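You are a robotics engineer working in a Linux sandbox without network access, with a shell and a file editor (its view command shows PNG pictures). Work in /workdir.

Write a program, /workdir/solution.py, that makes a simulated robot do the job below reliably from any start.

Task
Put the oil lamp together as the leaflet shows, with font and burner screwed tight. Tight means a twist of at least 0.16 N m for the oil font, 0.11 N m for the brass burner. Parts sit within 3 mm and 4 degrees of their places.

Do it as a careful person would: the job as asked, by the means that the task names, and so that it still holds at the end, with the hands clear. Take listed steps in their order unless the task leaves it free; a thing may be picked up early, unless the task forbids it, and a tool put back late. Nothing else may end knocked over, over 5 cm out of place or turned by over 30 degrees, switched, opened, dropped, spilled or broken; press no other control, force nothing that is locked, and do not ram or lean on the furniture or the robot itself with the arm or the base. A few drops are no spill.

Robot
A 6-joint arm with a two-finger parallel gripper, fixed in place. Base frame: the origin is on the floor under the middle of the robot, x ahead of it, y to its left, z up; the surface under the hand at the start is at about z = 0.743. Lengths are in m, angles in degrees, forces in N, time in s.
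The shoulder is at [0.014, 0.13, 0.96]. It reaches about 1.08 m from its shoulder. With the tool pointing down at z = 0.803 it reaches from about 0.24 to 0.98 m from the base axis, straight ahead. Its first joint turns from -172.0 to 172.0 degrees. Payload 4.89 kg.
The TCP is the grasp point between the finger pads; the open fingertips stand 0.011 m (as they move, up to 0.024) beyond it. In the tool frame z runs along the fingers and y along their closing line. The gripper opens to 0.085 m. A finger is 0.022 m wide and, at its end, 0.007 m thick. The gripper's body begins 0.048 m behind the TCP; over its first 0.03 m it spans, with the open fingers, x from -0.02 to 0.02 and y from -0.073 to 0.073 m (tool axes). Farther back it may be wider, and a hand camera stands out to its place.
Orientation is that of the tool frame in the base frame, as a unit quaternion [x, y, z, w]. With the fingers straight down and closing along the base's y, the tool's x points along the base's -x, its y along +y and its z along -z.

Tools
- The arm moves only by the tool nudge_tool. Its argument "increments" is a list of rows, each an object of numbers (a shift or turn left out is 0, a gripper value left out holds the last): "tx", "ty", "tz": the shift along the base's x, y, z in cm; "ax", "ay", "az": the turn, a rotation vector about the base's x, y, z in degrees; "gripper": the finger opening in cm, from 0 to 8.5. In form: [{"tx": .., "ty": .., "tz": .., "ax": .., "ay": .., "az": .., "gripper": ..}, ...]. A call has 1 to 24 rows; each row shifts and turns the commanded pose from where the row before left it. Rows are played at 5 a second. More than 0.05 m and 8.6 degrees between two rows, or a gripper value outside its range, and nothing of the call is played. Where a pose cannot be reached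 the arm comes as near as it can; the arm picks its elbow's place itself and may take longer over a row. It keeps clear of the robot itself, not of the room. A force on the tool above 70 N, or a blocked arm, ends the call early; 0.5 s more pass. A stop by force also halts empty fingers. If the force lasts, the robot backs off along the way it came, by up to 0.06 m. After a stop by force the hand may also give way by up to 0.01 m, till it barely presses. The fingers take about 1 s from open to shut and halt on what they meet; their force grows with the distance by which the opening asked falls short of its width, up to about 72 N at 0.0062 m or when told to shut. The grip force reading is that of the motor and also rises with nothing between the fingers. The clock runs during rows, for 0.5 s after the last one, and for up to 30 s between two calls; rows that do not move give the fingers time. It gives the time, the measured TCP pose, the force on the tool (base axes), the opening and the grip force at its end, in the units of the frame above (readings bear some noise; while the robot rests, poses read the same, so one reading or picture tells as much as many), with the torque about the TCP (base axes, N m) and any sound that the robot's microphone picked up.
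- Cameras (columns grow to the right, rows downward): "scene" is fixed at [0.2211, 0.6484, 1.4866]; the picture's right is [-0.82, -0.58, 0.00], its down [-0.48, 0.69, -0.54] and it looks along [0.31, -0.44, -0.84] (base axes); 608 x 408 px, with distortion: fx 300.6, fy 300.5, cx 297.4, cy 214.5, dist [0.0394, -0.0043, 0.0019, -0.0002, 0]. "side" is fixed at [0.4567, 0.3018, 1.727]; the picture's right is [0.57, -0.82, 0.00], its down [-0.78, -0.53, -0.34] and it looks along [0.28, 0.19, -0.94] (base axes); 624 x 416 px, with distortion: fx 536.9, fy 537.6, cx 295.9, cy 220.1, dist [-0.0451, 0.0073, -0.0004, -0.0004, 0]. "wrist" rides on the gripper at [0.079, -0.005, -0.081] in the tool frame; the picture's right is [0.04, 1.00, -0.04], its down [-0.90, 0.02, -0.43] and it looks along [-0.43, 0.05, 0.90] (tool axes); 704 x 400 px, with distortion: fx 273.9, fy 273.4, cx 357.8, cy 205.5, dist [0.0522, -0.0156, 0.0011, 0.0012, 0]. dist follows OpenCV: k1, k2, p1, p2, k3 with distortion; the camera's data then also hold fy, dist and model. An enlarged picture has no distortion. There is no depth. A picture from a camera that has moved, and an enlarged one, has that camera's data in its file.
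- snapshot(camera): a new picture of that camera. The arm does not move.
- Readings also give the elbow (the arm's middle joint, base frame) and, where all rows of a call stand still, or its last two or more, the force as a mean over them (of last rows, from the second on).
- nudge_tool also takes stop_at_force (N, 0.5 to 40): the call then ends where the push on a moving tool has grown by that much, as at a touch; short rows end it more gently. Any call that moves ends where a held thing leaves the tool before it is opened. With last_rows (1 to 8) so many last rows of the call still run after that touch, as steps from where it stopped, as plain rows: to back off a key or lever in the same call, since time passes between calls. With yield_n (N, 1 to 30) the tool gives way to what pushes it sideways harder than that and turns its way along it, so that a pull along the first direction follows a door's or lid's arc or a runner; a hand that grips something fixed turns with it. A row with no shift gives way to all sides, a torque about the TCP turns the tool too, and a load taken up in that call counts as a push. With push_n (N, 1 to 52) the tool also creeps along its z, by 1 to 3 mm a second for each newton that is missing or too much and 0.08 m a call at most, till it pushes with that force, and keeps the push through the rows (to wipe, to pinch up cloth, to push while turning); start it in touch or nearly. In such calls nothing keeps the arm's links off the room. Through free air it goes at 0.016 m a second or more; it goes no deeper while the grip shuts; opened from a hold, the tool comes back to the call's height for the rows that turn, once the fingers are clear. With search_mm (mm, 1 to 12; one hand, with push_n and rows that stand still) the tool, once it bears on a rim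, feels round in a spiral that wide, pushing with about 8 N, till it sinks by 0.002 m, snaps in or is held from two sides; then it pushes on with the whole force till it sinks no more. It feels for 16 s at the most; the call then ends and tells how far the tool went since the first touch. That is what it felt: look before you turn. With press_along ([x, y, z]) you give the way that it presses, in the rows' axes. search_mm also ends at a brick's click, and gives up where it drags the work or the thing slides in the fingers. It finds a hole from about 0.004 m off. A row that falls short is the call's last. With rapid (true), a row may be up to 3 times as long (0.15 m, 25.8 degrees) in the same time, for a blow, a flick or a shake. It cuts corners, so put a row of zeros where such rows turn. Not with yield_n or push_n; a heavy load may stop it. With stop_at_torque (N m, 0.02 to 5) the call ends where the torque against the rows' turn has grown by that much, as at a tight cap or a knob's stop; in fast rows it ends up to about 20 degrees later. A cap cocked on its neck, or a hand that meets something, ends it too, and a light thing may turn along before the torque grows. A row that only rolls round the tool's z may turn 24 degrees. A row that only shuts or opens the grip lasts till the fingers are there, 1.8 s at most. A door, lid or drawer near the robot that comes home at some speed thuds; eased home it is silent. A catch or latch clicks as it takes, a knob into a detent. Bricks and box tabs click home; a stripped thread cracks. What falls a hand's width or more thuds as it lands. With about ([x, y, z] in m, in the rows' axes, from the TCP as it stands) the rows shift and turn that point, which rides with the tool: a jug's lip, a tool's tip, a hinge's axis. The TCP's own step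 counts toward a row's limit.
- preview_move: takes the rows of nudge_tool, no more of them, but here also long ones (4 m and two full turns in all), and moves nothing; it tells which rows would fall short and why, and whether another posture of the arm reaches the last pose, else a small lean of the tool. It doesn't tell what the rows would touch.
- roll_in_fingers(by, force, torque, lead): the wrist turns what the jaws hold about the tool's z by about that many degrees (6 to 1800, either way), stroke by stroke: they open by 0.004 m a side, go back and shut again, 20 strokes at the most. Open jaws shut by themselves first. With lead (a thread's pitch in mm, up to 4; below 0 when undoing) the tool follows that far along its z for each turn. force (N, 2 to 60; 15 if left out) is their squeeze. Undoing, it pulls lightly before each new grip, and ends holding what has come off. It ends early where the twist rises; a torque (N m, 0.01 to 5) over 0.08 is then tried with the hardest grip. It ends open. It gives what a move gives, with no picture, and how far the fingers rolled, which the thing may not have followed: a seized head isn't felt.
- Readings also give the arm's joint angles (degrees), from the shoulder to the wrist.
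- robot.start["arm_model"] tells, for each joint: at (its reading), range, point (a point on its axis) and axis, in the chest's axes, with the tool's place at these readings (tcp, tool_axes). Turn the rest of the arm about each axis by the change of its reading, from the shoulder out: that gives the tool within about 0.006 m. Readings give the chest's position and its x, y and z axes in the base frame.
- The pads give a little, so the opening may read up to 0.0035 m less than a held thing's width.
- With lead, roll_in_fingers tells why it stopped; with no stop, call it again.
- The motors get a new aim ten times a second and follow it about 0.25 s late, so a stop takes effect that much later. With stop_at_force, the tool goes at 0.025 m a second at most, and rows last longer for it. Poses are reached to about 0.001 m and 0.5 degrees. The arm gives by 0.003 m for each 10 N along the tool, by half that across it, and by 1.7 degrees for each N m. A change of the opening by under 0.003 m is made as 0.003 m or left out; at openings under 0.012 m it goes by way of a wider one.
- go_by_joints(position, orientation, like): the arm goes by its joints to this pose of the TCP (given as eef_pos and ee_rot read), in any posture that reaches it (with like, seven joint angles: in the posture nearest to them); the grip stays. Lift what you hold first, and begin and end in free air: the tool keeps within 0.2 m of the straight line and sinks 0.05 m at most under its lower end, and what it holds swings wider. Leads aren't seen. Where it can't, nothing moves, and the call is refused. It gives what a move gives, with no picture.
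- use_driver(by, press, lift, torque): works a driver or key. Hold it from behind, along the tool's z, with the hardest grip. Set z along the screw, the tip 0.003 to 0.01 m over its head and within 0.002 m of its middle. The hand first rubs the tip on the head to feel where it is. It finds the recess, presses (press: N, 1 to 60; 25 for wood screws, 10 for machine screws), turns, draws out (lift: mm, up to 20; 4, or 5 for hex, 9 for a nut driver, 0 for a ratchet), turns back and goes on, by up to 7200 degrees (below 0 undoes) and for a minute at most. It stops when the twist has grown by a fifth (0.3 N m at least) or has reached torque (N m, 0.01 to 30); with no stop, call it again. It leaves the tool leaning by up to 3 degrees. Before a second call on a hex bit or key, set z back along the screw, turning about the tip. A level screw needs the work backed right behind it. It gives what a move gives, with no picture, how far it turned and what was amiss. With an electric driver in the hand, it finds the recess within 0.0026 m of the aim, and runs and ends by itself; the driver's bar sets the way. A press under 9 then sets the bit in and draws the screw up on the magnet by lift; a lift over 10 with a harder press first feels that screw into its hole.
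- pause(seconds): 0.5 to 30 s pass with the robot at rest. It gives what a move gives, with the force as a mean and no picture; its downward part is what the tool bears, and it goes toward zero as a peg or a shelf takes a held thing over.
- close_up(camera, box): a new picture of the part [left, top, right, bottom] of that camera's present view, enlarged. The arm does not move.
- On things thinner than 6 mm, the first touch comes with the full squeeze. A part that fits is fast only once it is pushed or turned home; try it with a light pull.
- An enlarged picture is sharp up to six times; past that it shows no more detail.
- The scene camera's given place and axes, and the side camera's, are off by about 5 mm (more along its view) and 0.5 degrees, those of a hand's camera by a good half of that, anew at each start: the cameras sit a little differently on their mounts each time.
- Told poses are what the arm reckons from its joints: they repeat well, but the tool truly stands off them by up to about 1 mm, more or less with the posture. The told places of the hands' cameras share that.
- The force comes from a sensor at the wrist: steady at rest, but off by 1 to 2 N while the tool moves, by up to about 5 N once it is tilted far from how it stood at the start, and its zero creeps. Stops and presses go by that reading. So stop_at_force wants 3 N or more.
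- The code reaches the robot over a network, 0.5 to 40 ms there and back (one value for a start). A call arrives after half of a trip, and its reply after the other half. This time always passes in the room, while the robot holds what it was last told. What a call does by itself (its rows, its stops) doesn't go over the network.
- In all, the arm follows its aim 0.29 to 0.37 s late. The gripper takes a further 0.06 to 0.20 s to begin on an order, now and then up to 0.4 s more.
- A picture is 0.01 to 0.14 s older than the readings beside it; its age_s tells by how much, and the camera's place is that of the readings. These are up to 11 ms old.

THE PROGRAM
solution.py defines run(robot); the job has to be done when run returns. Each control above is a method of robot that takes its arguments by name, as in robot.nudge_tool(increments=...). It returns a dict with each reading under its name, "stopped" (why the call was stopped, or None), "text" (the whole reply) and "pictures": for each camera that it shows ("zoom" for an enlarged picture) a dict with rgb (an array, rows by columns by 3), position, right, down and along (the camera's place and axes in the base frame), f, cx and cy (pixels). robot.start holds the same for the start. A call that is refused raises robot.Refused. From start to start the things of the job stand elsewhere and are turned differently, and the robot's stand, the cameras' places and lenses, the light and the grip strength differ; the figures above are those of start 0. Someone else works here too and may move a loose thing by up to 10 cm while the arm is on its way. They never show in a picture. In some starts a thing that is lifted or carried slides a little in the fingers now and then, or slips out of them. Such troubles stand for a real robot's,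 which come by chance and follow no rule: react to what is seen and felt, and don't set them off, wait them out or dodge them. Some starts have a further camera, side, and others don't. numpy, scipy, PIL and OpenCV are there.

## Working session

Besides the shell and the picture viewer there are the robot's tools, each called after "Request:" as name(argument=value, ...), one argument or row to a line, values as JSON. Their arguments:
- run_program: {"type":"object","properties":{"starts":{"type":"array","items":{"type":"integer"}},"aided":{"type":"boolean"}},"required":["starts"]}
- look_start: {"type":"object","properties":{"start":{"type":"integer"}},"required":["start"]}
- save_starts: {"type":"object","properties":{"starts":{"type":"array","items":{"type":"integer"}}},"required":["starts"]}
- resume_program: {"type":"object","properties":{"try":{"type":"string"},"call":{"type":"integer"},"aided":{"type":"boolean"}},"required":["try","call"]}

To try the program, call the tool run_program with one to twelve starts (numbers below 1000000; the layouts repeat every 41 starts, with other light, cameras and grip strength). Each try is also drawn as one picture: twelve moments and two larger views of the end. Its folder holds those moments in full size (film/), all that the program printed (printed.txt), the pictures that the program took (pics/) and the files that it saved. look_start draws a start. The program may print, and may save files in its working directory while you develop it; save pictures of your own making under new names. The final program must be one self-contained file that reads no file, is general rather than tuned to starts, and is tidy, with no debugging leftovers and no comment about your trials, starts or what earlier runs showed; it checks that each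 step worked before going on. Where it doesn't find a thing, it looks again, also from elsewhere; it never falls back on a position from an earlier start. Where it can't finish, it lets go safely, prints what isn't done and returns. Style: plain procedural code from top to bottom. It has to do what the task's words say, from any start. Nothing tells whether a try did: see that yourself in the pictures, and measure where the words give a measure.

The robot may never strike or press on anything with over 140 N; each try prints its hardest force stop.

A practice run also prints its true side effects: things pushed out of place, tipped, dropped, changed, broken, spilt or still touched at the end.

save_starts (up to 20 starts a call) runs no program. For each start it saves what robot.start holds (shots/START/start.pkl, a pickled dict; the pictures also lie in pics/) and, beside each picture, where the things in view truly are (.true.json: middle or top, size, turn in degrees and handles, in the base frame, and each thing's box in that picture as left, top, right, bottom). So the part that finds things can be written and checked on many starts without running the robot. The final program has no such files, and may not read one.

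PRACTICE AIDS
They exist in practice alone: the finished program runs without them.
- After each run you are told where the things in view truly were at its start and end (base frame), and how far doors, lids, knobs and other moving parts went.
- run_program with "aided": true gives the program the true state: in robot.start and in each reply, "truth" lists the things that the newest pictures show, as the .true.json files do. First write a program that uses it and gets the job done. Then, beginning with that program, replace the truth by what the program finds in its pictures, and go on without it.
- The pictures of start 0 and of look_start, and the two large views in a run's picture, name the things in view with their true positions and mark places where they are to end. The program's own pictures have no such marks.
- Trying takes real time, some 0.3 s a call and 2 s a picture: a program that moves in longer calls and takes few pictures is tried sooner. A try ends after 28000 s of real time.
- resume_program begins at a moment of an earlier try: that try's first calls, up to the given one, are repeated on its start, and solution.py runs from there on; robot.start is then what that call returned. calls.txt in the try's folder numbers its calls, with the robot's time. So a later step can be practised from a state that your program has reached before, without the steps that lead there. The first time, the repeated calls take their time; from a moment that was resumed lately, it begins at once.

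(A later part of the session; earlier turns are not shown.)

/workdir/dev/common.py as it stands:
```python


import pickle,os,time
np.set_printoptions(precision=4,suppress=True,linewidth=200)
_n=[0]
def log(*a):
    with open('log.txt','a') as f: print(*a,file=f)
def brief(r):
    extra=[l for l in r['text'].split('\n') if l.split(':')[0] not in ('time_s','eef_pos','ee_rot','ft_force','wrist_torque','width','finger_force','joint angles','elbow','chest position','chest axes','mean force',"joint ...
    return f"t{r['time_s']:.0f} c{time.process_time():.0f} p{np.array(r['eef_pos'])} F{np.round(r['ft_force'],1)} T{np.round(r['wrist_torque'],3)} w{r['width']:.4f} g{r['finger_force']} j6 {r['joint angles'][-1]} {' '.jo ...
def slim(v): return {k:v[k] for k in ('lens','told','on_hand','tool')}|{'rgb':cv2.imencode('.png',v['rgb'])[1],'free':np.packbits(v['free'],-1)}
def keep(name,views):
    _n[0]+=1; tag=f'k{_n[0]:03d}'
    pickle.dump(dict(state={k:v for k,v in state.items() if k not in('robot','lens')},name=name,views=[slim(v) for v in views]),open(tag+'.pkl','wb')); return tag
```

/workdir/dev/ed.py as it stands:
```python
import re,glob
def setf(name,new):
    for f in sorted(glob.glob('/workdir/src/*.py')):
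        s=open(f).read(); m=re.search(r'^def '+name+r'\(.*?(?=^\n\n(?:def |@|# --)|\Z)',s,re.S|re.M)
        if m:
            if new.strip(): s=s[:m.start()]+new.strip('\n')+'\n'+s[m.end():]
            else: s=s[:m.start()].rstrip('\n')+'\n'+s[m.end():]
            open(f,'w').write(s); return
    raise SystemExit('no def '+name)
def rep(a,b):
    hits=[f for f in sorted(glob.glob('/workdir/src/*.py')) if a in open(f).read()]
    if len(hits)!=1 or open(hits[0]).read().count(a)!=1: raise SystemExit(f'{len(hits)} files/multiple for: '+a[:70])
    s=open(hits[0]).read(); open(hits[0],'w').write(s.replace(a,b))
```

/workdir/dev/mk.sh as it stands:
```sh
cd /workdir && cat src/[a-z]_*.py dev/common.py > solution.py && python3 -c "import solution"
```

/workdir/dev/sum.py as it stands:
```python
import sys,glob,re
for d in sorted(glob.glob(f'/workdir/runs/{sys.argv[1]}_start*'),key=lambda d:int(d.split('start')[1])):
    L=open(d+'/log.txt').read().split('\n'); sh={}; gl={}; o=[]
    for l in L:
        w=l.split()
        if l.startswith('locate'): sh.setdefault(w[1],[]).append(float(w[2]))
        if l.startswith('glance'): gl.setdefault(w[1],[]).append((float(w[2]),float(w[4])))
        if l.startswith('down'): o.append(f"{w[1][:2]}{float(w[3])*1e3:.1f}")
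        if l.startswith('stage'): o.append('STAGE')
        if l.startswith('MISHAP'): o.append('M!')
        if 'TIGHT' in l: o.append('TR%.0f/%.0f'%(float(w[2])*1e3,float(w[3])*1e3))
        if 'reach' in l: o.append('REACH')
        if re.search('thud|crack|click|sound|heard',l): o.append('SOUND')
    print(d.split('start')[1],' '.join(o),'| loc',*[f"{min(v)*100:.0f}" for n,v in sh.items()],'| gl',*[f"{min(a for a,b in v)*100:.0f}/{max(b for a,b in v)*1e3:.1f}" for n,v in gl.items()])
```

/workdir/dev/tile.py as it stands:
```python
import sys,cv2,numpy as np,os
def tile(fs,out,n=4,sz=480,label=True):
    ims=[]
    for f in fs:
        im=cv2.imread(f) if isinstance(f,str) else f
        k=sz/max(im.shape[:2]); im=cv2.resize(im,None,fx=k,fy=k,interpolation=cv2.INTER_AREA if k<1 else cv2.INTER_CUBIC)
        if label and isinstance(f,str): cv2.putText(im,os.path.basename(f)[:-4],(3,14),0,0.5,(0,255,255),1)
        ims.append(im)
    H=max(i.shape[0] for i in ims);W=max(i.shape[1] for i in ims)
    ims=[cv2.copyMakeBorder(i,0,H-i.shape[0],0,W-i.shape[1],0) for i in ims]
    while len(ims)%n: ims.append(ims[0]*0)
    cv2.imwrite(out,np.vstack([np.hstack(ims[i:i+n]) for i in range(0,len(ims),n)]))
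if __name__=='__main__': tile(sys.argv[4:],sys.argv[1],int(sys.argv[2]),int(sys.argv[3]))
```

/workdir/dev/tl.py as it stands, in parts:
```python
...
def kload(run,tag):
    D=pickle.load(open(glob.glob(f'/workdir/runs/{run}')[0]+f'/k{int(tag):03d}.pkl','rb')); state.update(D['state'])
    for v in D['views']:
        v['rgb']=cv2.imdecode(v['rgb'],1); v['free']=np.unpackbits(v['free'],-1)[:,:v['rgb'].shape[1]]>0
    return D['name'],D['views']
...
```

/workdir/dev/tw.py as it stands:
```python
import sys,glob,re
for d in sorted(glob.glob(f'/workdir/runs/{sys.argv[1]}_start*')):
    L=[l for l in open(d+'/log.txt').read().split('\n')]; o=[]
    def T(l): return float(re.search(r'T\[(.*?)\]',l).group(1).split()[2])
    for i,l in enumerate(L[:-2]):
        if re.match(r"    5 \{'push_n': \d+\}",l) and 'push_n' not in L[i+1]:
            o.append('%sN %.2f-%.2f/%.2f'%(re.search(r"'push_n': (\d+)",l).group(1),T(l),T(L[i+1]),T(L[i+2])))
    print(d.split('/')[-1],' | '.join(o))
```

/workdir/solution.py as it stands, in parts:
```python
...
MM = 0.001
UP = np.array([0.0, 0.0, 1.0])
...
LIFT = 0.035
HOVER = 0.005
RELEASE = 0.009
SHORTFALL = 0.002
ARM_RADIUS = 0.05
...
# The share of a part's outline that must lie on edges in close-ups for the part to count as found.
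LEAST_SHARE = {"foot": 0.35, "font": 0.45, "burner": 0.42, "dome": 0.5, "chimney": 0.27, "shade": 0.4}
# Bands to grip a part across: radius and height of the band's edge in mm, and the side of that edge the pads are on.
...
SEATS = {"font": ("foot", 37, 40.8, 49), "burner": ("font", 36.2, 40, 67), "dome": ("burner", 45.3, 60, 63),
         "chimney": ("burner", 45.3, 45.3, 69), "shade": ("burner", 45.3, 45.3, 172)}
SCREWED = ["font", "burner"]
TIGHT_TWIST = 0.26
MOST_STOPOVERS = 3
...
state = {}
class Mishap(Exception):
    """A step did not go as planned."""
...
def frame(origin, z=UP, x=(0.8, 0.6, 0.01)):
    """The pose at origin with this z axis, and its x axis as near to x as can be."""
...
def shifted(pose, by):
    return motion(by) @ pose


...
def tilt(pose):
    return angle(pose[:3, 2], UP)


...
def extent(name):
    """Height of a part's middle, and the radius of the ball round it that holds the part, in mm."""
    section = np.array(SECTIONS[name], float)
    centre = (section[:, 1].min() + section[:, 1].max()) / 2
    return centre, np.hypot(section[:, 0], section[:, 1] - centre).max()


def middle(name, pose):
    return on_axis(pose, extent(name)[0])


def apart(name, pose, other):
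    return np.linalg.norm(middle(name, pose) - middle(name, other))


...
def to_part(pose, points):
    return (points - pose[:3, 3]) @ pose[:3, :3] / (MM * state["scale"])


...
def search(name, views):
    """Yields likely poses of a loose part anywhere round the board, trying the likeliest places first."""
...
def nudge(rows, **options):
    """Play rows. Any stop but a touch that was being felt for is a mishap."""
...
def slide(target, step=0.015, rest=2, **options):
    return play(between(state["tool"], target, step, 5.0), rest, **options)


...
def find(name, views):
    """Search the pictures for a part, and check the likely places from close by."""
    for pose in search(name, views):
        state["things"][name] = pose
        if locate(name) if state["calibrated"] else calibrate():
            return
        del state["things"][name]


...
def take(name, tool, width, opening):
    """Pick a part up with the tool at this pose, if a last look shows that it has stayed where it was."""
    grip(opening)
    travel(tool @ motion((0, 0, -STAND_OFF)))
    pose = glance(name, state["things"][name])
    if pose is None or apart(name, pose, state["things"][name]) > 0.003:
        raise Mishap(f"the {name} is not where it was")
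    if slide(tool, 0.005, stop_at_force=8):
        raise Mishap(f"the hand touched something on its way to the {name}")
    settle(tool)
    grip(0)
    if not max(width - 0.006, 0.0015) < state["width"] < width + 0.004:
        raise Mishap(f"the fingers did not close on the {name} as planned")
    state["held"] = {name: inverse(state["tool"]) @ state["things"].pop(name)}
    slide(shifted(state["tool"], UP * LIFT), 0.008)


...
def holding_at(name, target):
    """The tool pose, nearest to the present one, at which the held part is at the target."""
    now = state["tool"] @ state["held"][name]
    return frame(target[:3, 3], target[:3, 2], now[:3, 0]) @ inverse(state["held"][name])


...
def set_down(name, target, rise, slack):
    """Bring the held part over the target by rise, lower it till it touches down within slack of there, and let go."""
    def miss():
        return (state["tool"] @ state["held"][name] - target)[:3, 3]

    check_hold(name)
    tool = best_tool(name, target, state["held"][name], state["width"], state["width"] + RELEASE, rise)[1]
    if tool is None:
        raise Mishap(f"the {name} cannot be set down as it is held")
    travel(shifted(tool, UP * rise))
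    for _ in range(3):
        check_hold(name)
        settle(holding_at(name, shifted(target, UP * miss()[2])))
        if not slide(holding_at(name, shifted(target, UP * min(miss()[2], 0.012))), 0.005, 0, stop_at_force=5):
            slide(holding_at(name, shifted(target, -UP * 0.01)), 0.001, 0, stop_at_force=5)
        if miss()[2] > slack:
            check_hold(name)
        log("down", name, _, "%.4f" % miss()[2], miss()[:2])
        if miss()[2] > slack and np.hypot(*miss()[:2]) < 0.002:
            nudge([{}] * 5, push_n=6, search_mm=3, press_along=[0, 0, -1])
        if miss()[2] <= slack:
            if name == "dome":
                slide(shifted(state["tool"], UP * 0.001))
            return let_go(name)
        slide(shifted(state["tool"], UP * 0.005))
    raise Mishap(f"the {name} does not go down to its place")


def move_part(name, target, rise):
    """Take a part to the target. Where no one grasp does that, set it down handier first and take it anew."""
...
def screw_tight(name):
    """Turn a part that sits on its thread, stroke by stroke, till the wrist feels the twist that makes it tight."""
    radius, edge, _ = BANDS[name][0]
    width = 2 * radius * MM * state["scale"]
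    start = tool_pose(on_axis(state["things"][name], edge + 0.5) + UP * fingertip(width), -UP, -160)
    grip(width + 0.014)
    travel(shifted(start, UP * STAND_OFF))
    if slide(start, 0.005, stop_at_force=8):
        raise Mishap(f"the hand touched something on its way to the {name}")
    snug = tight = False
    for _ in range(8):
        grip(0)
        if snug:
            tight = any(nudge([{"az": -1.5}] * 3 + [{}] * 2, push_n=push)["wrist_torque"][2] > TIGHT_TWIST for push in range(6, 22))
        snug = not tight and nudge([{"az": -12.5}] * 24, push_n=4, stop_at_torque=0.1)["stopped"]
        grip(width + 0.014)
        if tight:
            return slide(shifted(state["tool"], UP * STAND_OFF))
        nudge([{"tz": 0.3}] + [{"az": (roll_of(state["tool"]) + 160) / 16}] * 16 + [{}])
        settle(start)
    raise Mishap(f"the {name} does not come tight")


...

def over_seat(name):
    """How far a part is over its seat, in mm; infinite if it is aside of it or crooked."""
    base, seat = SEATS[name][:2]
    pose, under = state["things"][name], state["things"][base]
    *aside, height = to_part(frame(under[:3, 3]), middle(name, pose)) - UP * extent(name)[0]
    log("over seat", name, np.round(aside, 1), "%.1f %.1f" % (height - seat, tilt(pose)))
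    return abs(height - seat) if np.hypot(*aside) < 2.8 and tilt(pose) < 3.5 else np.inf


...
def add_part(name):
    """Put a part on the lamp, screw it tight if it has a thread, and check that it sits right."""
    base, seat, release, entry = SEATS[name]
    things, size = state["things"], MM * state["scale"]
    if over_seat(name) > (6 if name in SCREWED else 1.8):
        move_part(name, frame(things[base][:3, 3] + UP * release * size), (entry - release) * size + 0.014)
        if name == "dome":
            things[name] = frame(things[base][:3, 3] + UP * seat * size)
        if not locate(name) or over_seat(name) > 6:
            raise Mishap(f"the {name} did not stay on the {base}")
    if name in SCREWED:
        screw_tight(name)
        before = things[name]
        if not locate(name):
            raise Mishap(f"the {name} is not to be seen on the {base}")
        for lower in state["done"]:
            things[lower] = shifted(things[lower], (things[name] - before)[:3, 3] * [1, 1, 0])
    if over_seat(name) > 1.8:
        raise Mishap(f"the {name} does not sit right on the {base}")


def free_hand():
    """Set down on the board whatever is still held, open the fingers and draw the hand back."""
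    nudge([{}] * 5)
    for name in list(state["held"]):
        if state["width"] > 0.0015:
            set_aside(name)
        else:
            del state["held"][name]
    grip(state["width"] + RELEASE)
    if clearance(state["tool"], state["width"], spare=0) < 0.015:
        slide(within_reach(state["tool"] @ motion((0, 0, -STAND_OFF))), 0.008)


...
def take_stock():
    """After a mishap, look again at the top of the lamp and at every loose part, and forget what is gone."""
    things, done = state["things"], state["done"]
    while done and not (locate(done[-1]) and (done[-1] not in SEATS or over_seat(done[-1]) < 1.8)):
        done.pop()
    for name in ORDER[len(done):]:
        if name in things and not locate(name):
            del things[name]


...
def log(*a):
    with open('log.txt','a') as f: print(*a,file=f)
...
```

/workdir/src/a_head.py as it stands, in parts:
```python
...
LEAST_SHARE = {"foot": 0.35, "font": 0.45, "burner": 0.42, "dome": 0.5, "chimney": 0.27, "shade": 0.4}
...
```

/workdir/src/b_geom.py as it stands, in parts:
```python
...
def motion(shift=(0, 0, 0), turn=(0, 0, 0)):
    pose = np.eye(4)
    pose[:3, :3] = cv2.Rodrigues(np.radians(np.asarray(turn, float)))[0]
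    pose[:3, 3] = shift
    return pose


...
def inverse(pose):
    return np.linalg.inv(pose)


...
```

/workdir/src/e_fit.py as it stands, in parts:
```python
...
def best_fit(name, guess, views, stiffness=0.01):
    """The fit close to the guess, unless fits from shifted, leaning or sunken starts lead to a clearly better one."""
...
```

```bash
cd /workdir && cat > /tmp/e.py <<'EOF'
exec(open('/workdir/dev/ed.py').read())
rep("max(width - 0.006, 0.0015)","max(width - 0.006, SHUT)")
rep('''if state["width"] > 0.0015:''','''if state["width"] > SHUT:''')
rep("HOVER = 0.005\n","HOVER = 0.005\nSHUT = 0.0003\n")
rep('''            tight = any(nudge([{"az": -1.5}] * 3 + [{}] * 2, push_n=push)["wrist_torque"][2] > TIGHT_TWIST for push in range(6, 22))
''','''            # The push grows with each small turn, so that the foot does not turn along on the felt.
            tight = any(nudge([{"az": -1.25}] * 2 + [{}] * 2, push_n=push / 2)["wrist_torque"][2] > TIGHT_TWIST
                        for push in range(14, 44))
''')
rep('''        if not slide(holding_at(name, shifted(target, UP * min(miss()[2], 0.012))), 0.005, 0, stop_at_force=5):
            slide(holding_at(name, shifted(target, -UP * 0.01)), 0.001, 0, stop_at_force=5)
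''','''        if not (lower_to(min(miss()[2], 0.012), 0.005) or lower_to(-0.016, 0.0012)):
            raise Mishap(f"there is nothing under the {name}")
''')
rep('''        return (state["tool"] @ state["held"][name] - target)[:3, 3]
''','''        return (state["tool"] @ state["held"][name] - target)[:3, 3]

    def lower_to(height, step):
        return slide(holding_at(name, shifted(target, UP * height)), step, 0, stop_at_force=5)
''')
rep('''    """Search the pictures for a part, and check the likely places from close by."""
    for pose in search(name, views):
''','''    """Search the pictures for a part, and check the likely places from close by, last of all its place on the lamp."""
    on_lamp = [seat_of(name)] if name in SEATS and SEATS[name][0] in state["things"] else []
    for pose in itertools.chain(search(name, views), on_lamp):
''')
rep('''def apart(name, pose, other):''','''def seat_of(name):
    """The pose of a part in its place on the lamp."""
    base, height = SEATS[name][:2]
    return frame(state["things"][base][:3, 3] + UP * height * MM * state["scale"])


def apart(name, pose, other):''')
setf('over_seat','''
def over_seat(name):
    """How far a part is over or under its seat, in mm; infinite if it is aside of it or crooked."""
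    pose = state["things"][name]
    *aside, height = to_part(seat_of(name), middle(name, pose)) - UP * extent(name)[0]
    log("over seat", name, np.round(aside, 1), "%.1f %.1f" % (height, tilt(pose)))
    return abs(height) if np.hypot(*aside) < 2.8 and tilt(pose) < 3.5 else np.inf
''')
rep('''        move_part(name, frame(things[base][:3, 3] + UP * release * size), (entry - release) * size + 0.014)
        if name == "dome":
            things[name] = frame(things[base][:3, 3] + UP * seat * size)
''','''        move_part(name, shifted(seat_of(name), UP * (release - seat) * size), (entry - release) * size + 0.014)
        if name == "dome":
            things[name] = seat_of(name)
''')
EOF
python3 /tmp/e.py; sh dev/mk.sh; python3 -c "import ast;ast.parse(open('/workdir/solution.py').read())"; grep -h 'over seat' runs/018_start*/log.txt | awk '{print}' | grep -vE '\[ *-?[0-9]{2,}|[0-9]{2,}\.[0-9 ]*\]' | sort | uniq | awk '{printf "%s; ", substr($0,11)}' | cut -c1-4000
```

```text
burner [ 0.1 -0.1] 0.1 0.1; burner [ 0.1 -0.1] 0.3 0.5; burner [ 0.1 -0.1] 4.1 0.5; burner [ 0.1 -0.1] 5.7 0.8; burner [ 0.1 -0.3] 4.5 0.5; burner [ 0.2 -0.5] 0.7 0.5; burner [ 0.3 -0.4] 4.4 0.6; burner [-0.2 -0.2] 4.5 1.1; burner [-0.2 -0.6] 0.4 0.7; burner [-0.2 -0.6] 4.6 0.8; burner [-0.4 -0. ] 0.4 0.8; burner [0. 0.] 4.0 0.4; burner [0.1 0.1] 5.4 0.5; burner [0.1 0.2] 0.0 0.6; burner [0.1 0.4] 0.5 0.1; burner [0.2 0.2] 0.5 0.3; burner [0.4 0. ] 4.3 0.3; burner [0.5 0.1] 0.3 0.6; chimney [ 0.2 -0.2] -0.2 0.1; chimney [ 0.4 -0. ] -0.1 0.1; chimney [ 0.4 -0.1] -0.0 0.1; chimney [ 0.5 -0.8] 0.3 0.2; chimney [-0.2  0.2] -0.4 0.1; chimney [-0.6  0.1] -0.2 0.1; chimney [-0.6 -0.2] -0.2 0.1; chimney [0.  0.1] 0.0 0.1; chimney [0.1 0.1] -0.3 0.1; chimney [0.1 0.3] 0.2 0.3; chimney [0.3 0.2] 0.1 0.2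; chimney [0.4 0.1] 0.1 0.1; chimney [0.4 0.2] -0.1 0.2; chimney [0.5 0.1] 0.3 0.1; chimney [0.8 0.5] -0.2 0.2; dome [ 0.6 -0.1] 0.0 0.2; dome [ 0.8 -0.4] -0.1 0.6; dome [-0.1  0.9] 0.2 0.2; dome [-0.3 -0.1] -0.0 0.5; dome [-0.4 -0.1] -0.1 0.3; dome [0.  0.1] -0.1 0.3; dome [0.2 0.2] 0.4 0.3; dome [0.4 0.4] -0.0 0.4; dome [0.7 0.5] -0.0 0.1; dome [1.6 0. ] 0.2 0.4; font [-0.   0.1] 4.2 0.3; font [-0.1 -0. ] 0.6 0.2; font [-0.1 -0.1] -0.3 0.3; font [-0.1 -0.2] 4.5 0.4; font [-0.2  0. ] -0.2 0.1; font [-0.2 -0. ] 3.4 0.2; font [-0.2 -0.1] 3.8 0.3; font [-0.3  0.4] -0.8 0.2; font [-0.3 -0.3] -0.1 0.2; font [-0.3 -0.3] 4.1 0.2; font [-0.4  0.4] -0.6 0.1; font [-0.4  0.4] 4.4 0.1; font [0.  0.1] 0.1 0.4; font [0.1 0.2] -0.3 0.1; font [0.1 0.2] 4.8 0.2; font [0.2 0. ] 0.2 0.3; font [0.2 0.1] -0.4 0.1; font [0.2 0.1] 4.2 0.3; font [0.3 0.1] -0.0 0.3; font [0.3 0.2] 3.7 0.2; shade [-0.1  1.4] -0.4 0.3; shade [-0.1 -0.4] -0.2 0.2; shade [-0.2 -0.5] 0.0 0.3; shade [-0.4 -0.5] -0.0 0.1; shade [0.1 0.9] -0.1 0.2; shade [0.2 0. ] 0.4 0.0; shade [0.4 0.2] 0.2 0.2; shade [1.  1.1] -0.1 0.2; 
```

```bash
cd /workdir && cat > /tmp/e.py <<'EOF'
exec(open('/workdir/dev/ed.py').read())
rep("(6 if name in SCREWED else 1.8)","(ON_THREAD if name in SCREWED else SEATED)")
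rep("over_seat(name) > 6:","over_seat(name) > ON_THREAD:")
rep("    if over_seat(name) > 1.8:","    if over_seat(name) > SEATED:")
rep("over_seat(done[-1]) < 1.8","over_seat(done[-1]) < SEATED")
rep('''SCREWED = ["font", "burner"]
''','''# How far over its seat a part may be, in mm, before it is screwed down and in the end.
ON_THREAD, SEATED = 7.5, 1.8
SCREWED = ["font", "burner"]
''')
EOF
python3 /tmp/e.py; sh dev/mk.sh; python3 -c "import ast;ast.parse(open('/workdir/solution.py').read())"
```

```text
(no output)
```

Request:
run_program(
  starts=[64,66,70,71,72,73,74,75,76],
  aided=false,
)

```text
start 64: the program ran to its end; ended at 820 s after 334 calls; force stops 0; side effects: none; picture: runs/019_start64/film.png
truly, at the start (base frame, m): lamp foot middle [0.593, 0.473, 0.765], turned -35.0 degrees; copper flame dome middle [0.747, 0.226, 0.746], turned 102.0 degrees; glass chimney middle [0.523, 0.408, 0.804], turned 131.0 degrees; tulip shade middle [0.542, 0.71, 0.78], turned 44.0 degrees; oil font middle [0.397, 0.59, 0.775], turned 157.0 degrees; brass burner middle [0.596, 0.333, 0.773], turned 60.0 degrees
truly, at the end (base frame, m): lamp foot middle [0.593, 0.474, 0.765], turned -43.0 degrees; copper flame dome middle [0.593, 0.474, 0.869], turned 154.0 degrees; glass chimney middle [0.593, 0.475, 0.919], turned 132.0 degrees; tulip shade middle [0.593, 0.474, 0.895], turned 4.0 degrees; oil font middle [0.593, 0.474, 0.81], turned 143.0 degrees; brass burner middle [0.596, 0.474, 0.844], turned 77.0 degrees; lamp parts board middle [0.616, 0.482, 0.755], turned -47.0 degrees
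truly, parts that move: brown gift box right inner wall turns from 90 (shut) to 0 (open) degrees: -0 at the start, -0 to -0 on the way, -0 at the end
Stopped, since the dome is not where it was
The lamp is put together.

start 66: the program ran to its end; ended at 819 s after 323 calls; force stops 0; side effects: none; picture: runs/019_start66/film.png
truly, at the start (base frame, m): lamp foot middle [0.544, 0.548, 0.763], turned -25.0 degrees; copper flame dome middle [0.735, 0.542, 0.752], turned -30.0 degrees; glass chimney middle [0.423, 0.321, 0.755], turned -43.0 degrees; tulip shade middle [0.557, 0.682, 0.777], turned -139.0 degrees; oil font middle [0.386, 0.491, 0.765], turned 20.0 degrees; brass burner middle [0.567, 0.329, 0.755], turned -100.0 degrees
truly, at the end (base frame, m): lamp foot middle [0.545, 0.548, 0.763], turned -27.0 degrees; copper flame dome middle [0.544, 0.548, 0.865], turned -36.0 degrees; glass chimney middle [0.545, 0.548, 0.914], turned 143.0 degrees; tulip shade middle [0.545, 0.549, 0.89], turned -138.0 degrees; oil font middle [0.545, 0.548, 0.807], turned -60.0 degrees; brass burner middle [0.544, 0.551, 0.84], turned -167.0 degrees; lamp parts board middle [0.549, 0.542, 0.753], turned -41.0 degrees
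Stopped, since the move was stopped in row 4: the held thing left the tool
The lamp is put together.

start 70: the program ran to its end; ended at 605 s after 255 calls; force stops 0; side effects: none; picture: runs/019_start70/film.png
truly, at the start (base frame, m): lamp foot middle [0.547, 0.508, 0.762], turned 138.0 degrees; copper flame dome middle [0.74, 0.294, 0.742], turned -22.0 degrees; glass chimney middle [0.575, 0.314, 0.8], turned 70.0 degrees; tulip shade middle [0.478, 0.701, 0.776], turned 147.0 degrees; oil font middle [0.395, 0.498, 0.771], turned 71.0 degrees; brass burner middle [0.497, 0.418, 0.769], turned -171.0 degrees; lamp parts board middle [0.536, 0.532, 0.751], turned -46.0 degrees
truly, at the end (base frame, m): lamp foot middle [0.547, 0.508, 0.762], turned 136.0 degrees; copper flame dome middle [0.547, 0.509, 0.866], turned 2.0 degrees; glass chimney middle [0.548, 0.508, 0.917], turned 90.0 degrees; tulip shade middle [0.547, 0.509, 0.893], turned 127.0 degrees; oil font middle [0.547, 0.508, 0.807], turned 94.0 degrees; brass burner middle [0.545, 0.51, 0.841], turned -127.0 degrees; lamp parts board middle [0.537, 0.532, 0.751], turned -46.0 degrees; oil lamp leaflet middle [0.678, 0.815, 0.863], turned -40.0 degrees
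The lamp is put together.

start 71: the program ran to its end; ended at 620 s after 261 calls; force stops 0; side effects: none; picture: runs/019_start71/film.png
truly, at the start (base frame, m): lamp foot middle [0.483, 0.651, 0.771], turned 165.0 degrees; copper flame dome middle [0.501, 0.511, 0.759], turned -117.0 degrees; glass chimney middle [0.587, 0.488, 0.809], turned 110.0 degrees; tulip shade middle [0.398, 0.878, 0.785], turned 64.0 degrees; oil font middle [0.223, 0.711, 0.78], turned 72.0 degrees; brass burner middle [0.616, 0.56, 0.778], turned 137.0 degrees
truly, at the end (base frame, m): lamp foot middle [0.484, 0.652, 0.771], turned 163.0 degrees; copper flame dome middle [0.484, 0.651, 0.873], turned -104.0 degrees; glass chimney middle [0.484, 0.652, 0.922], turned 120.0 degrees; tulip shade middle [0.484, 0.651, 0.898], turned 44.0 degrees; oil font middle [0.484, 0.652, 0.815], turned -22.0 degrees; brass burner middle [0.486, 0.651, 0.848], turned 81.0 degrees; lamp parts board middle [0.465, 0.681, 0.76], turned -34.0 degrees; oil lamp leaflet middle [0.533, 0.999, 0.873], turned -33.0 degrees
truly, parts that move: brown gift box left front ear turns from 90 (shut) to 0 (open) degrees: -0 at the start, -0 to -0 on the way, -0 at the end; brown gift box front wall turns from 90 (shut) to 0 (open) degrees: 0 at the start, 0 to 0 on the way, 0 at the end; brown gift box right outer wall turns from 90 (shut) to 0 (open) degrees: -0 at the start, -0 to -0 on the way, -0 at the end; brown gift box right front ear turns from 90 (shut) to 0 (open) degrees: -0 at the start, -0 to -0 on the way, -0 at the end; brown gift box right inner wall turns from 90 (shut) to 0 (open) degrees: -0 at the start, -0 to -0 on the way, -0 at the end
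The lamp is put together.

start 72: the program ran to its end; ended at 719 s after 309 calls; force stops 0; side effects: none; picture: runs/019_start72/film.png
truly, at the start (base frame, m): lamp foot middle [0.66, 0.315, 0.762], turned -48.0 degrees; copper flame dome middle [0.562, 0.282, 0.748], turned 179.0 degrees; glass chimney middle [0.869, 0.264, 0.8], turned 153.0 degrees; tulip shade middle [0.666, 0.543, 0.777], turned -66.0 degrees; oil font middle [0.493, 0.462, 0.772], turned -63.0 degrees; brass burner middle [0.762, 0.233, 0.77], turned 152.0 degrees
truly, at the end (base frame, m): lamp foot middle [0.661, 0.315, 0.762], turned -64.0 degrees; copper flame dome middle [0.66, 0.315, 0.865], turned 155.0 degrees; glass chimney middle [0.662, 0.315, 0.915], turned 158.0 degrees; tulip shade middle [0.662, 0.316, 0.891], turned -104.0 degrees; oil font middle [0.661, 0.315, 0.807], turned -23.0 degrees; brass burner middle [0.659, 0.317, 0.84], turned -134.0 degrees; lamp parts board middle [0.695, 0.324, 0.752], turned -61.0 degrees
Stopped, since the dome is not where it was
The lamp is put together.

start 73: the program ran to its end; ended at 744 s after 311 calls; force stops 0; side effects: none; picture: runs/019_start73/film.png
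truly, at the start (base frame, m): lamp foot middle [0.664, 0.471, 0.779], turned -116.0 degrees; copper flame dome middle [0.776, 0.209, 0.76], turned -56.0 degrees; glass chimney middle [0.894, 0.401, 0.816], turned -49.0 degrees; tulip shade middle [0.637, 0.681, 0.793], turned -173.0 degrees; oil font middle [0.492, 0.57, 0.788], turned 71.0 degrees; brass burner middle [0.698, 0.279, 0.786], turned 9.0 degrees
truly, at the end (base frame, m): lamp foot middle [0.665, 0.472, 0.779], turned -122.0 degrees; copper flame dome middle [0.665, 0.472, 0.88], turned -25.0 degrees; glass chimney middle [0.664, 0.471, 0.929], turned -39.0 degrees; tulip shade middle [0.664, 0.472, 0.906], turned 177.0 degrees; oil font middle [0.665, 0.472, 0.823], turned -45.0 degrees; brass burner middle [0.662, 0.471, 0.856], turned -76.0 degrees; lamp parts board middle [0.692, 0.496, 0.768], turned -56.0 degrees
Stopped, since the dome is not where it was
The lamp is put together.

start 74: the program ran to its end; ended at 613 s after 260 calls; force stops 0; side effects: none; picture: runs/019_start74/film.png
truly, at the start (base frame, m): lamp foot middle [0.527, 0.578, 0.765], turned -64.0 degrees; copper flame dome middle [0.635, 0.366, 0.753], turned 107.0 degrees; glass chimney middle [0.658, 0.494, 0.801], turned 125.0 degrees; tulip shade middle [0.471, 0.76, 0.778], turned 136.0 degrees; oil font middle [0.386, 0.578, 0.774], turned 62.0 degrees; brass burner middle [0.522, 0.451, 0.772], turned 146.0 degrees; lamp parts board middle [0.544, 0.577, 0.754], turned -45.0 degrees
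truly, at the end (base frame, m): lamp foot middle [0.528, 0.579, 0.765], turned -73.0 degrees; copper flame dome middle [0.528, 0.578, 0.864], turned 129.0 degrees; glass chimney middle [0.528, 0.578, 0.913], turned 140.0 degrees; tulip shade middle [0.528, 0.578, 0.89], turned 128.0 degrees; oil font middle [0.528, 0.579, 0.808], turned 114.0 degrees; brass burner middle [0.527, 0.581, 0.84], turned -148.0 degrees; lamp parts board middle [0.544, 0.578, 0.754], turned -45.0 degrees; oil lamp leaflet middle [0.688, 0.858, 0.867], turned -40.0 degrees
The lamp is put together.

start 75: the program ran to its end; ended at 747 s after 313 calls; force stops 0; side effects: none; picture: runs/019_start75/film.png
truly, at the start (base frame, m): lamp foot middle [0.541, 0.468, 0.763], turned -158.0 degrees; copper flame dome middle [0.752, 0.334, 0.751], turned -11.0 degrees; glass chimney middle [0.648, 0.353, 0.802], turned -74.0 degrees; tulip shade middle [0.615, 0.692, 0.778], turned 172.0 degrees; oil font middle [0.446, 0.601, 0.773], turned 80.0 degrees; brass burner middle [0.705, 0.443, 0.771], turned -122.0 degrees
truly, at the end (base frame, m): lamp foot middle [0.541, 0.468, 0.763], turned -161.0 degrees; copper flame dome middle [0.542, 0.468, 0.868], turned 4.0 degrees; glass chimney middle [0.541, 0.468, 0.918], turned -54.0 degrees; tulip shade middle [0.541, 0.466, 0.894], turned 141.0 degrees; oil font middle [0.541, 0.468, 0.809], turned -151.0 degrees; brass burner middle [0.543, 0.465, 0.843], turned 27.0 degrees; lamp parts board middle [0.624, 0.542, 0.752], turned -42.0 degrees
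Stopped, since the font is not where it was
The lamp is put together.

start 76: the program ran to its end; ended at 601 s after 250 calls; force stops 0; side effects: none; picture: runs/019_start76/film.png
truly, at the start (base frame, m): lamp foot middle [0.525, 0.524, 0.779], turned -37.0 degrees; copper flame dome middle [0.584, 0.325, 0.764], turned 24.0 degrees; glass chimney middle [0.689, 0.446, 0.818], turned -96.0 degrees; tulip shade middle [0.495, 0.768, 0.794], turned -96.0 degrees; oil font middle [0.382, 0.627, 0.789], turned 86.0 degrees; brass burner middle [0.705, 0.352, 0.787], turned -39.0 degrees; lamp parts board middle [0.572, 0.547, 0.769], turned -48.0 degrees
truly, at the end (base frame, m): lamp foot middle [0.525, 0.525, 0.779], turned -39.0 degrees; copper flame dome middle [0.526, 0.524, 0.882], turned 41.0 degrees; glass chimney middle [0.525, 0.525, 0.932], turned -87.0 degrees; tulip shade middle [0.525, 0.526, 0.908], turned -117.0 degrees; oil font middle [0.525, 0.525, 0.824], turned 97.0 degrees; brass burner middle [0.525, 0.522, 0.858], turned -7.0 degrees; lamp parts board middle [0.572, 0.547, 0.769], turned -48.0 degrees
The lamp is put together.
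```

```bash
cd /workdir; python3 dev/sum.py 019; python3 dev/tw.py 019; ls runs/019_start66/film | tail -5
```

```text
64 fo-0.1 bu0.3 M! do-5.6 ch-0.4 sh3.0 | loc 54 59 59 10 39 | gl 69/0.9 52/0.7 18/8.2 53/0.5 64/2.1
66 fo0.5 bu1.6 do-6.0 M! ch-0.3 sh-0.7 | loc 58 64 56 34 7 | gl 71/0.6 61/1.1 90/1.1 28/6.7 75/1.7
70 fo-0.1 bu0.5 do-6.0 ch-0.0 sh-0.3 | loc 69 67 61 81 44 | gl 68/0.7 61/1.2 90/1.3 52/1.2 76/1.1
71 fo0.3 bu0.7 do-4.9 ch-0.3 sh-1.0 | loc 66 65 66 80 43 | gl 69/0.7 61/0.7 92/1.3 57/0.8 69/10.9
72 fo-0.2 bu-0.0 M! do-6.2 ch-0.0 sh0.5 | loc 55 62 56 7 36 | gl 64/1.0 60/1.1 10/13.9 47/0.6 66/2.6
73 fo0.5 bu1.7 M! do-5.9 ch-0.7 sh-0.1 | loc 57 62 56 1 38 | gl 68/1.1 60/0.9 1/1.1 55/0.8 69/2.2
74 fo0.0 bu2.0 do-5.3 ch-0.4 sh-0.8 | loc 64 66 63 81 43 | gl 70/0.8 63/1.0 91/0.8 61/0.9 67/2.2
75 M! fo-0.8 bu0.1 do-6.0 ch-0.5 sh-0.6 | loc 61 5 66 86 47 60 | gl 3/0.8 62/1.3 91/1.0 56/0.7 72/1.5
76 fo0.2 bu0.7 do-6.0 ch-0.3 sh-0.5 | loc 64 59 58 83 49 | gl 70/0.9 61/0.9 89/0.8 58/0.9 75/1.9
019_start64 
019_start66 
019_start70 
019_start71 
019_start72 
019_start73 
019_start74 
019_start75 
019_start76 
07_380s.png
08_474s.png
09_557s.png
10_699s.png
11_819s.png
```

View /workdir/runs/019_start66/film.png

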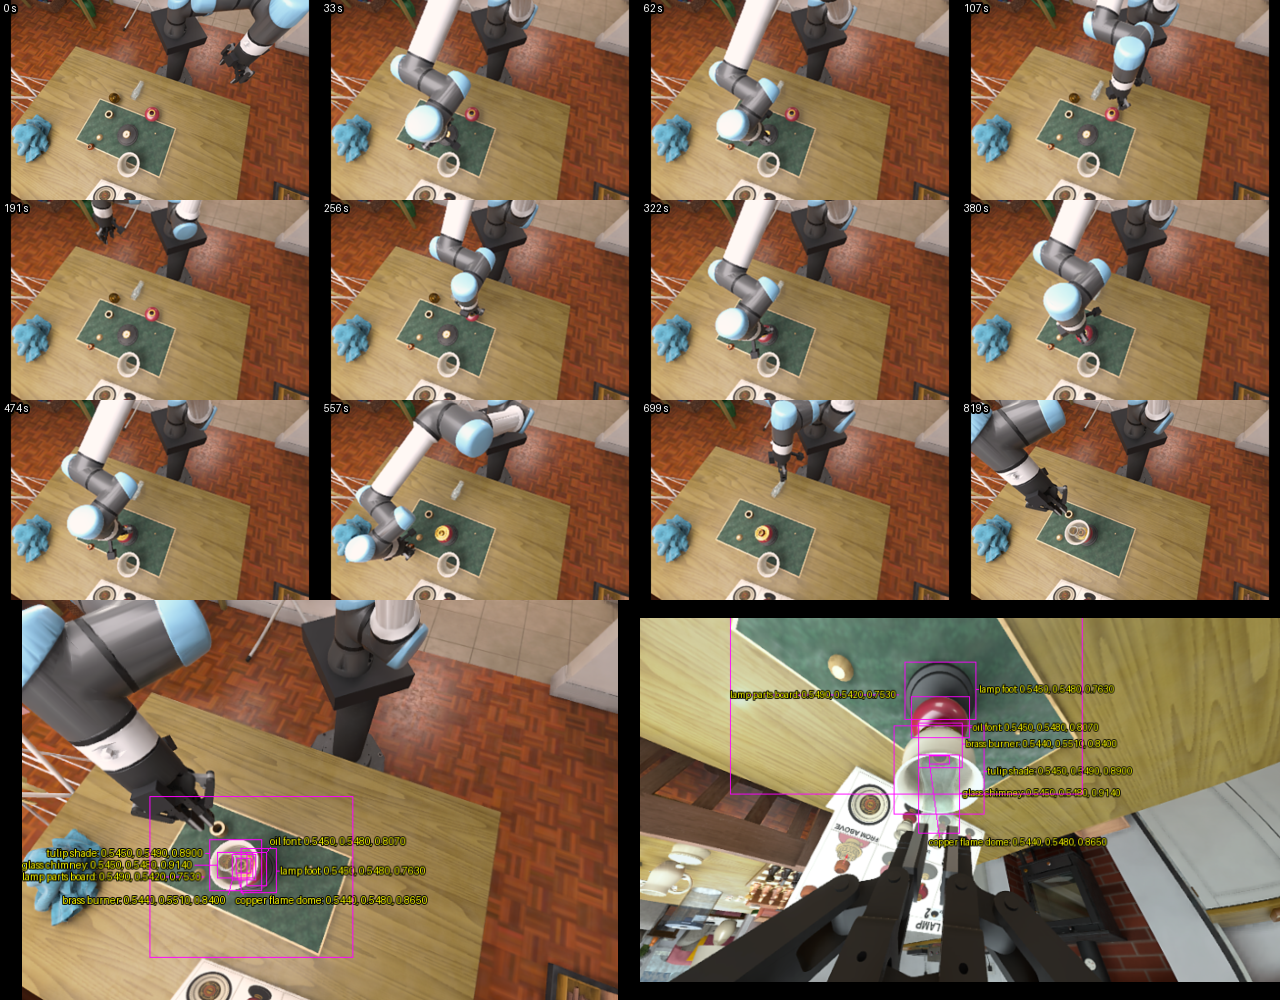

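```bash
cd /workdir && sed -i "s/    5 \\\\{'push_n': \\\\d+\\\\}/    [45] \\\\{'push_n': [\\\\d.]+\\\\}/; s/'push_n': (\\\\d+)/'push_n': ([\\\\d.]+)/" dev/tw.py && python3 dev/tw.py 019; grep -B3 -A3 'glance shade.*moved 0.01' runs/019_start71/log.txt | cut -c1-200; grep -E 'glance chimney|locate chimney|candidate chimney' runs/019_start66/log.txt | cut -c1-200; grep -h 'down burner' -B2 -A1 runs/019_start74/log.txt | cut -c1-200
```

```text
019_start64 10.0N 0.53-0.00/0.00 | 9.0N 0.42-0.01/0.00
019_start66 9.0N 0.41-0.00/0.00 | 10.5N 0.30-0.01/0.00
019_start70 9.0N 0.31-0.01/-0.01 | 9.0N 0.63-0.00/-0.02
019_start71 9.5N 0.39-0.01/-0.02 | 11.0N 0.62--0.02/-0.03
019_start72 9.5N 0.69-0.00/-0.03 | 8.5N 0.75--0.02/-0.02
019_start73 10.0N 0.72-0.01/-0.01 | 9.5N 0.92-0.00/-0.01
019_start74 9.0N 0.42--0.01/-0.02 | 9.0N 0.39--0.01/-0.02
019_start75 9.0N 0.95--0.01/0.00 | 9.0N 0.83-0.00/-0.01
019_start76 8.5N 0.52-0.02/0.00 | 9.0N 0.83-0.01/0.00
    3 {} t584 c131 p[0.4348 0.8435 0.8277] F[ 2.1  0.4 -0.5] T[-0.02  0.28  0.14] w0.0195 g0.0 j6 5.0 
    2 {} t586 c131 p[0.4347 0.8435 0.8274] F[ 1.9  0.2 -0.6] T[-0.03  0.22  0.11] w0.0019 g82.4 j6 5.1 
    7 {} t588 c131 p[0.4344 0.8436 0.863 ] F[ 1.8  0.1 -2.3] T[0.02 0.21 0.09] w0.0019 g83.1 j6 5.1 
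glance shade 0.69 moved 0.0109 [-0.0315  0.4356 -0.8996  0.0007  0.01    0.1041] k032
    21 {} t596 c133 p[0.5065 0.6013 1.0861] F[ 1.8  0.3 -1.3] T[-0.06  0.21  0.12] w0.0019 g82.2 j6 9.3 
glance shade 0.71 moved 0.0008 [-0.0311  0.4316 -0.9015  0.0008  0.0106  0.1045] k033
    24 {'stop_at_force': 5} t604 c136 p[0.5071 0.6016 0.9686] F[ 1.7  0.7 -1. ] T[-0.14  0.16  0.15] w0.0019 g82.7 j6 9.4 
  candidate chimney 0.24 [0.5087 0.0219 0.7543] 94 0.33
locate chimney 0.11 [0.5071 0.0181 0.7589] tilt 90.1 moved 0.0098 3 k008
  candidate chimney 0.23 [ 0.5672 -0.0252  0.7952] 179 0.33
locate chimney 0.07 [ 0.5667 -0.0258  0.7952] tilt 179.3 moved 0.0016 3 k009
  candidate chimney 0.33 [0.4225 0.322  0.7546] 95 0.2
locate chimney 0.29 [0.4228 0.3218 0.756 ] tilt 95.2 moved 0.0025 3 k010
glance chimney 0.28 moved 0.0011 [-0.984  -0.013  -0.1777  0.1006  0.0022  0.0755] k029
glance chimney 0.33 moved 0.0067 [-0.9701  0.0048 -0.2428  0.1009 -0.0009  0.0372] k030
  candidate chimney 0.32 [0.4148 0.3096 0.7552] 95 0.2
locate chimney 0.3 [0.4152 0.3096 0.7565] tilt 95.5 moved 0.0018 3 k035
glance chimney 0.36 moved 0.0011 [-0.8682 -0.0001 -0.4962  0.0355 -0.0009  0.0749] k037
glance chimney 0.39 moved 0.0012 [-0.8678  0.0009 -0.497   0.0341  0.      0.0308] k038
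glance chimney 0.58 moved 0.0043 [-0.8727  0.0571 -0.4849  0.0354 -0.0025  0.0293] k039
locate chimney 0.59 [0.545  0.5488 0.9149] tilt 0.1 moved 0.0006 3 k040
    6 {'stop_at_force': 5} t348 c98 p[0.5285 0.5784 0.8962] F[-0.2  0.2  0.1] T[-0.03 -0.06  0.  ] w0.0481 g55.4 j6 2.9 
    24 {'stop_at_force': 5} t351 c98 p[0.5283 0.5783 0.8859] F[ 0.1 -1.9  0.3] T[0.12 0.07 0.01] w0.0481 g53.7 j6 2.8 stopped in row 10: the force on the tool changed by as much as was asked; the comm
down burner 0 0.0020 [-0.0007  0.0006]
    2 {} t352 c98 p[0.5282 0.5783 0.8859] F[0.  0.5 0.7] T[-0.06 -0.02  0.  ] w0.0573 g0.1 j6 2.8 
```

```bash
cd /workdir && python3 - <<'EOF'
import glob,re
S={};G={}
for d in sorted(glob.glob('/workdir/runs/01[6-9]_start*')):
    for l in open(d+'/log.txt'):
        w=l.split()
        if l.startswith('locate'): S.setdefault(w[1],[]).append(float(w[2]))
        if l.startswith('glance'): G.setdefault(w[1],[]).append(float(w[2]))
        if l.startswith('calibrate') and len(w[1])<6: S.setdefault('cal',[]).append(float(w[1]))
for T in S,G:
    for n,v in T.items():
        v=sorted(v); print(n,len(v),*['%d'%round(x*100) for x in v if x<.55][:70])
    print()
EOF
```

```text
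cal 42 47 48 49 49 49 49 50 51 51 51 52 52 52 52 53 54 54 54 54 54 54
shade 130 2 49 49 50 50 52 53 53 53 54 54 54 54
font 146 5 6 8 41
burner 200 3 7 9 9 13 13 15 15 15 15 15 15 16 16 16 16 18 18 19 19 19 19 19 19 20 20 20 20 20 21 21 21 21 21 21 22 22 22 22 22 23 23 23 23 23 23 23 23 23 24 24 24 24 24 25 25 26 26 26 27 27 27 28 28 28 28 49 52 52 53
dome 141 1 7 10 21 26 27 31 31 33 33 34 34 34 35 36 36 36 36 36 37 42
chimney 134 4 7 10 11 12 29 30 30 34 36 36 37 37 38 38 39 39 39 39 39 39 40 40 40 40 40 41 41 41 41 41 41 41 41 42 42 42 42 42 42 42 42 42 42 43 43 43 43 43 43 43 43 43 43 43 43 44 44 44 44 44 44 44 44 44 45 45 45 45 45
foot 7 45 54 54

foot 9
font 124 3 11
burner 132 1 8 17 50 51 52 53 54 54 54
dome 109 1 10 18
chimney 128 28 33 36 36 37 39 40 41 41 43 43 45 45 45 45 45 46 46 46 46 46 46 47 48 48 49 49 50 50 50 51 51 52 52 52 53 53 53 54 54 54 54 54
shade 112 11
```

```bash
cd /workdir && cat > /tmp/c.py <<'EOF'
exec(open('/workdir/dev/tl.py').read())
name=sys.argv[1]; o=[]
for d in sorted(glob.glob('/workdir/runs/01[6-9]_start*')):
    L=[l for l in open(d+'/log.txt') if l.startswith('locate '+name) and float(l.split()[2])>LEAST_SHARE[name]][:1]
    for l in L:
        _,views=kload(os.path.basename(d),l.split()[-1][1:])
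        p,s=best_fit(name,state['things'][name],views)
        c=motion(UP*extent(name)[0]*MM*state['scale'])
        q,t=best_fit(name,p@c@motion(turn=(180,0,0))@inverse(c),views)
        o.append('%s t%.0f %.0f/%.0f'%(d.split('start')[1],tilt(p),s*100,t*100))
print(name,*o,sep=' | ')
EOF
(timeout 560 python3 /tmp/c.py dome > /tmp/c1.out) & timeout 560 python3 /tmp/c.py chimney; wait; cat /tmp/c1.out
```

```text
chimney | 11 t0 43/6 | 13 t0 51/8 | 20 t95 46/12 | 26 t95 30/9 | 28 t0 43/9 | 3 t0 42/12 | 37 t0 42/11 | 4 t0 42/10 | 5 t0 52/11 | 6 t0 42/11 | 7 t0 46/9 | 8 t0 47/7 | 10 t0 34/8 | 11 t0 44/6 | 12 t0 45/10 | 15 t0 44/8 | 17 t0 39/8 | 18 t0 48/9 | 19 t0 46/13 | 20 t95 42/12 | 28 t0 45/9 | 14 t0 47/10 | 16 t0 38/10 | 20 t95 46/12 | 22 t0 37/13 | 24 t0 43/7 | 27 t0 48/14 | 28 t0 44/11 | 37 t0 42/8 | 9 t0 48/12 | 64 t0 39/10 | 66 t95 29/11 | 70 t0 44/11 | 71 t0 43/9 | 72 t0 37/11 | 73 t0 38/10 | 74 t0 43/10 | 75 t0 49/11 | 76 t0 49/9
dome | 11 t0 89/42 | 13 t0 80/44 | 20 t0 89/40 | 26 t1 68/46 | 28 t18 75/31 | 3 t0 79/42 | 37 t0 76/36 | 4 t22 89/45 | 5 t0 92/41 | 6 t21 83/32 | 7 t0 84/37 | 8 t0 80/44 | 10 t0 77/35 | 11 t0 76/42 | 12 t17 83/35 | 15 t0 86/42 | 17 t0 85/39 | 18 t0 89/42 | 19 t18 91/43 | 20 t0 90/40 | 28 t18 76/31 | 14 t0 87/40 | 16 t0 90/38 | 20 t0 85/37 | 22 t0 86/36 | 24 t0 78/40 | 27 t0 82/44 | 28 t18 79/31 | 37 t0 81/37 | 9 t0 86/42 | 64 t80 90/79 | 66 t0 90/40 | 70 t0 90/39 | 71 t0 87/40 | 72 t20 84/38 | 73 t0 83/36 | 74 t0 81/41 | 75 t0 86/41 | 76 t19 83/38
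```

```bash
cd /workdir && cat > /tmp/e.py <<'EOF'
exec(open('/workdir/dev/ed.py').read())
rep('"burner": 0.42, "dome": 0.5, "chimney": 0.27, "shade": 0.4}','"burner": 0.4, "dome": 0.5, "chimney": 0.22, "shade": 0.37}')
rep('''            tight = any(nudge([{"az": -1.25}] * 2 + [{}] * 2, push_n=push / 2)["wrist_torque"][2] > TIGHT_TWIST
                        for push in range(14, 44))
''','''            tight = any(nudge([{"az": -1.5}, {}, {}], push_n=4 + 0.3 * step)["wrist_torque"][2] > TIGHT_TWIST
                        for step in range(60))
''')
EOF
python3 /tmp/e.py; sh dev/mk.sh; python3 -c "import ast;ast.parse(open('/workdir/solution.py').read())"; sed -i 's/\[45\]/[345]/' dev/tw.py
```

```text
(no output)
```

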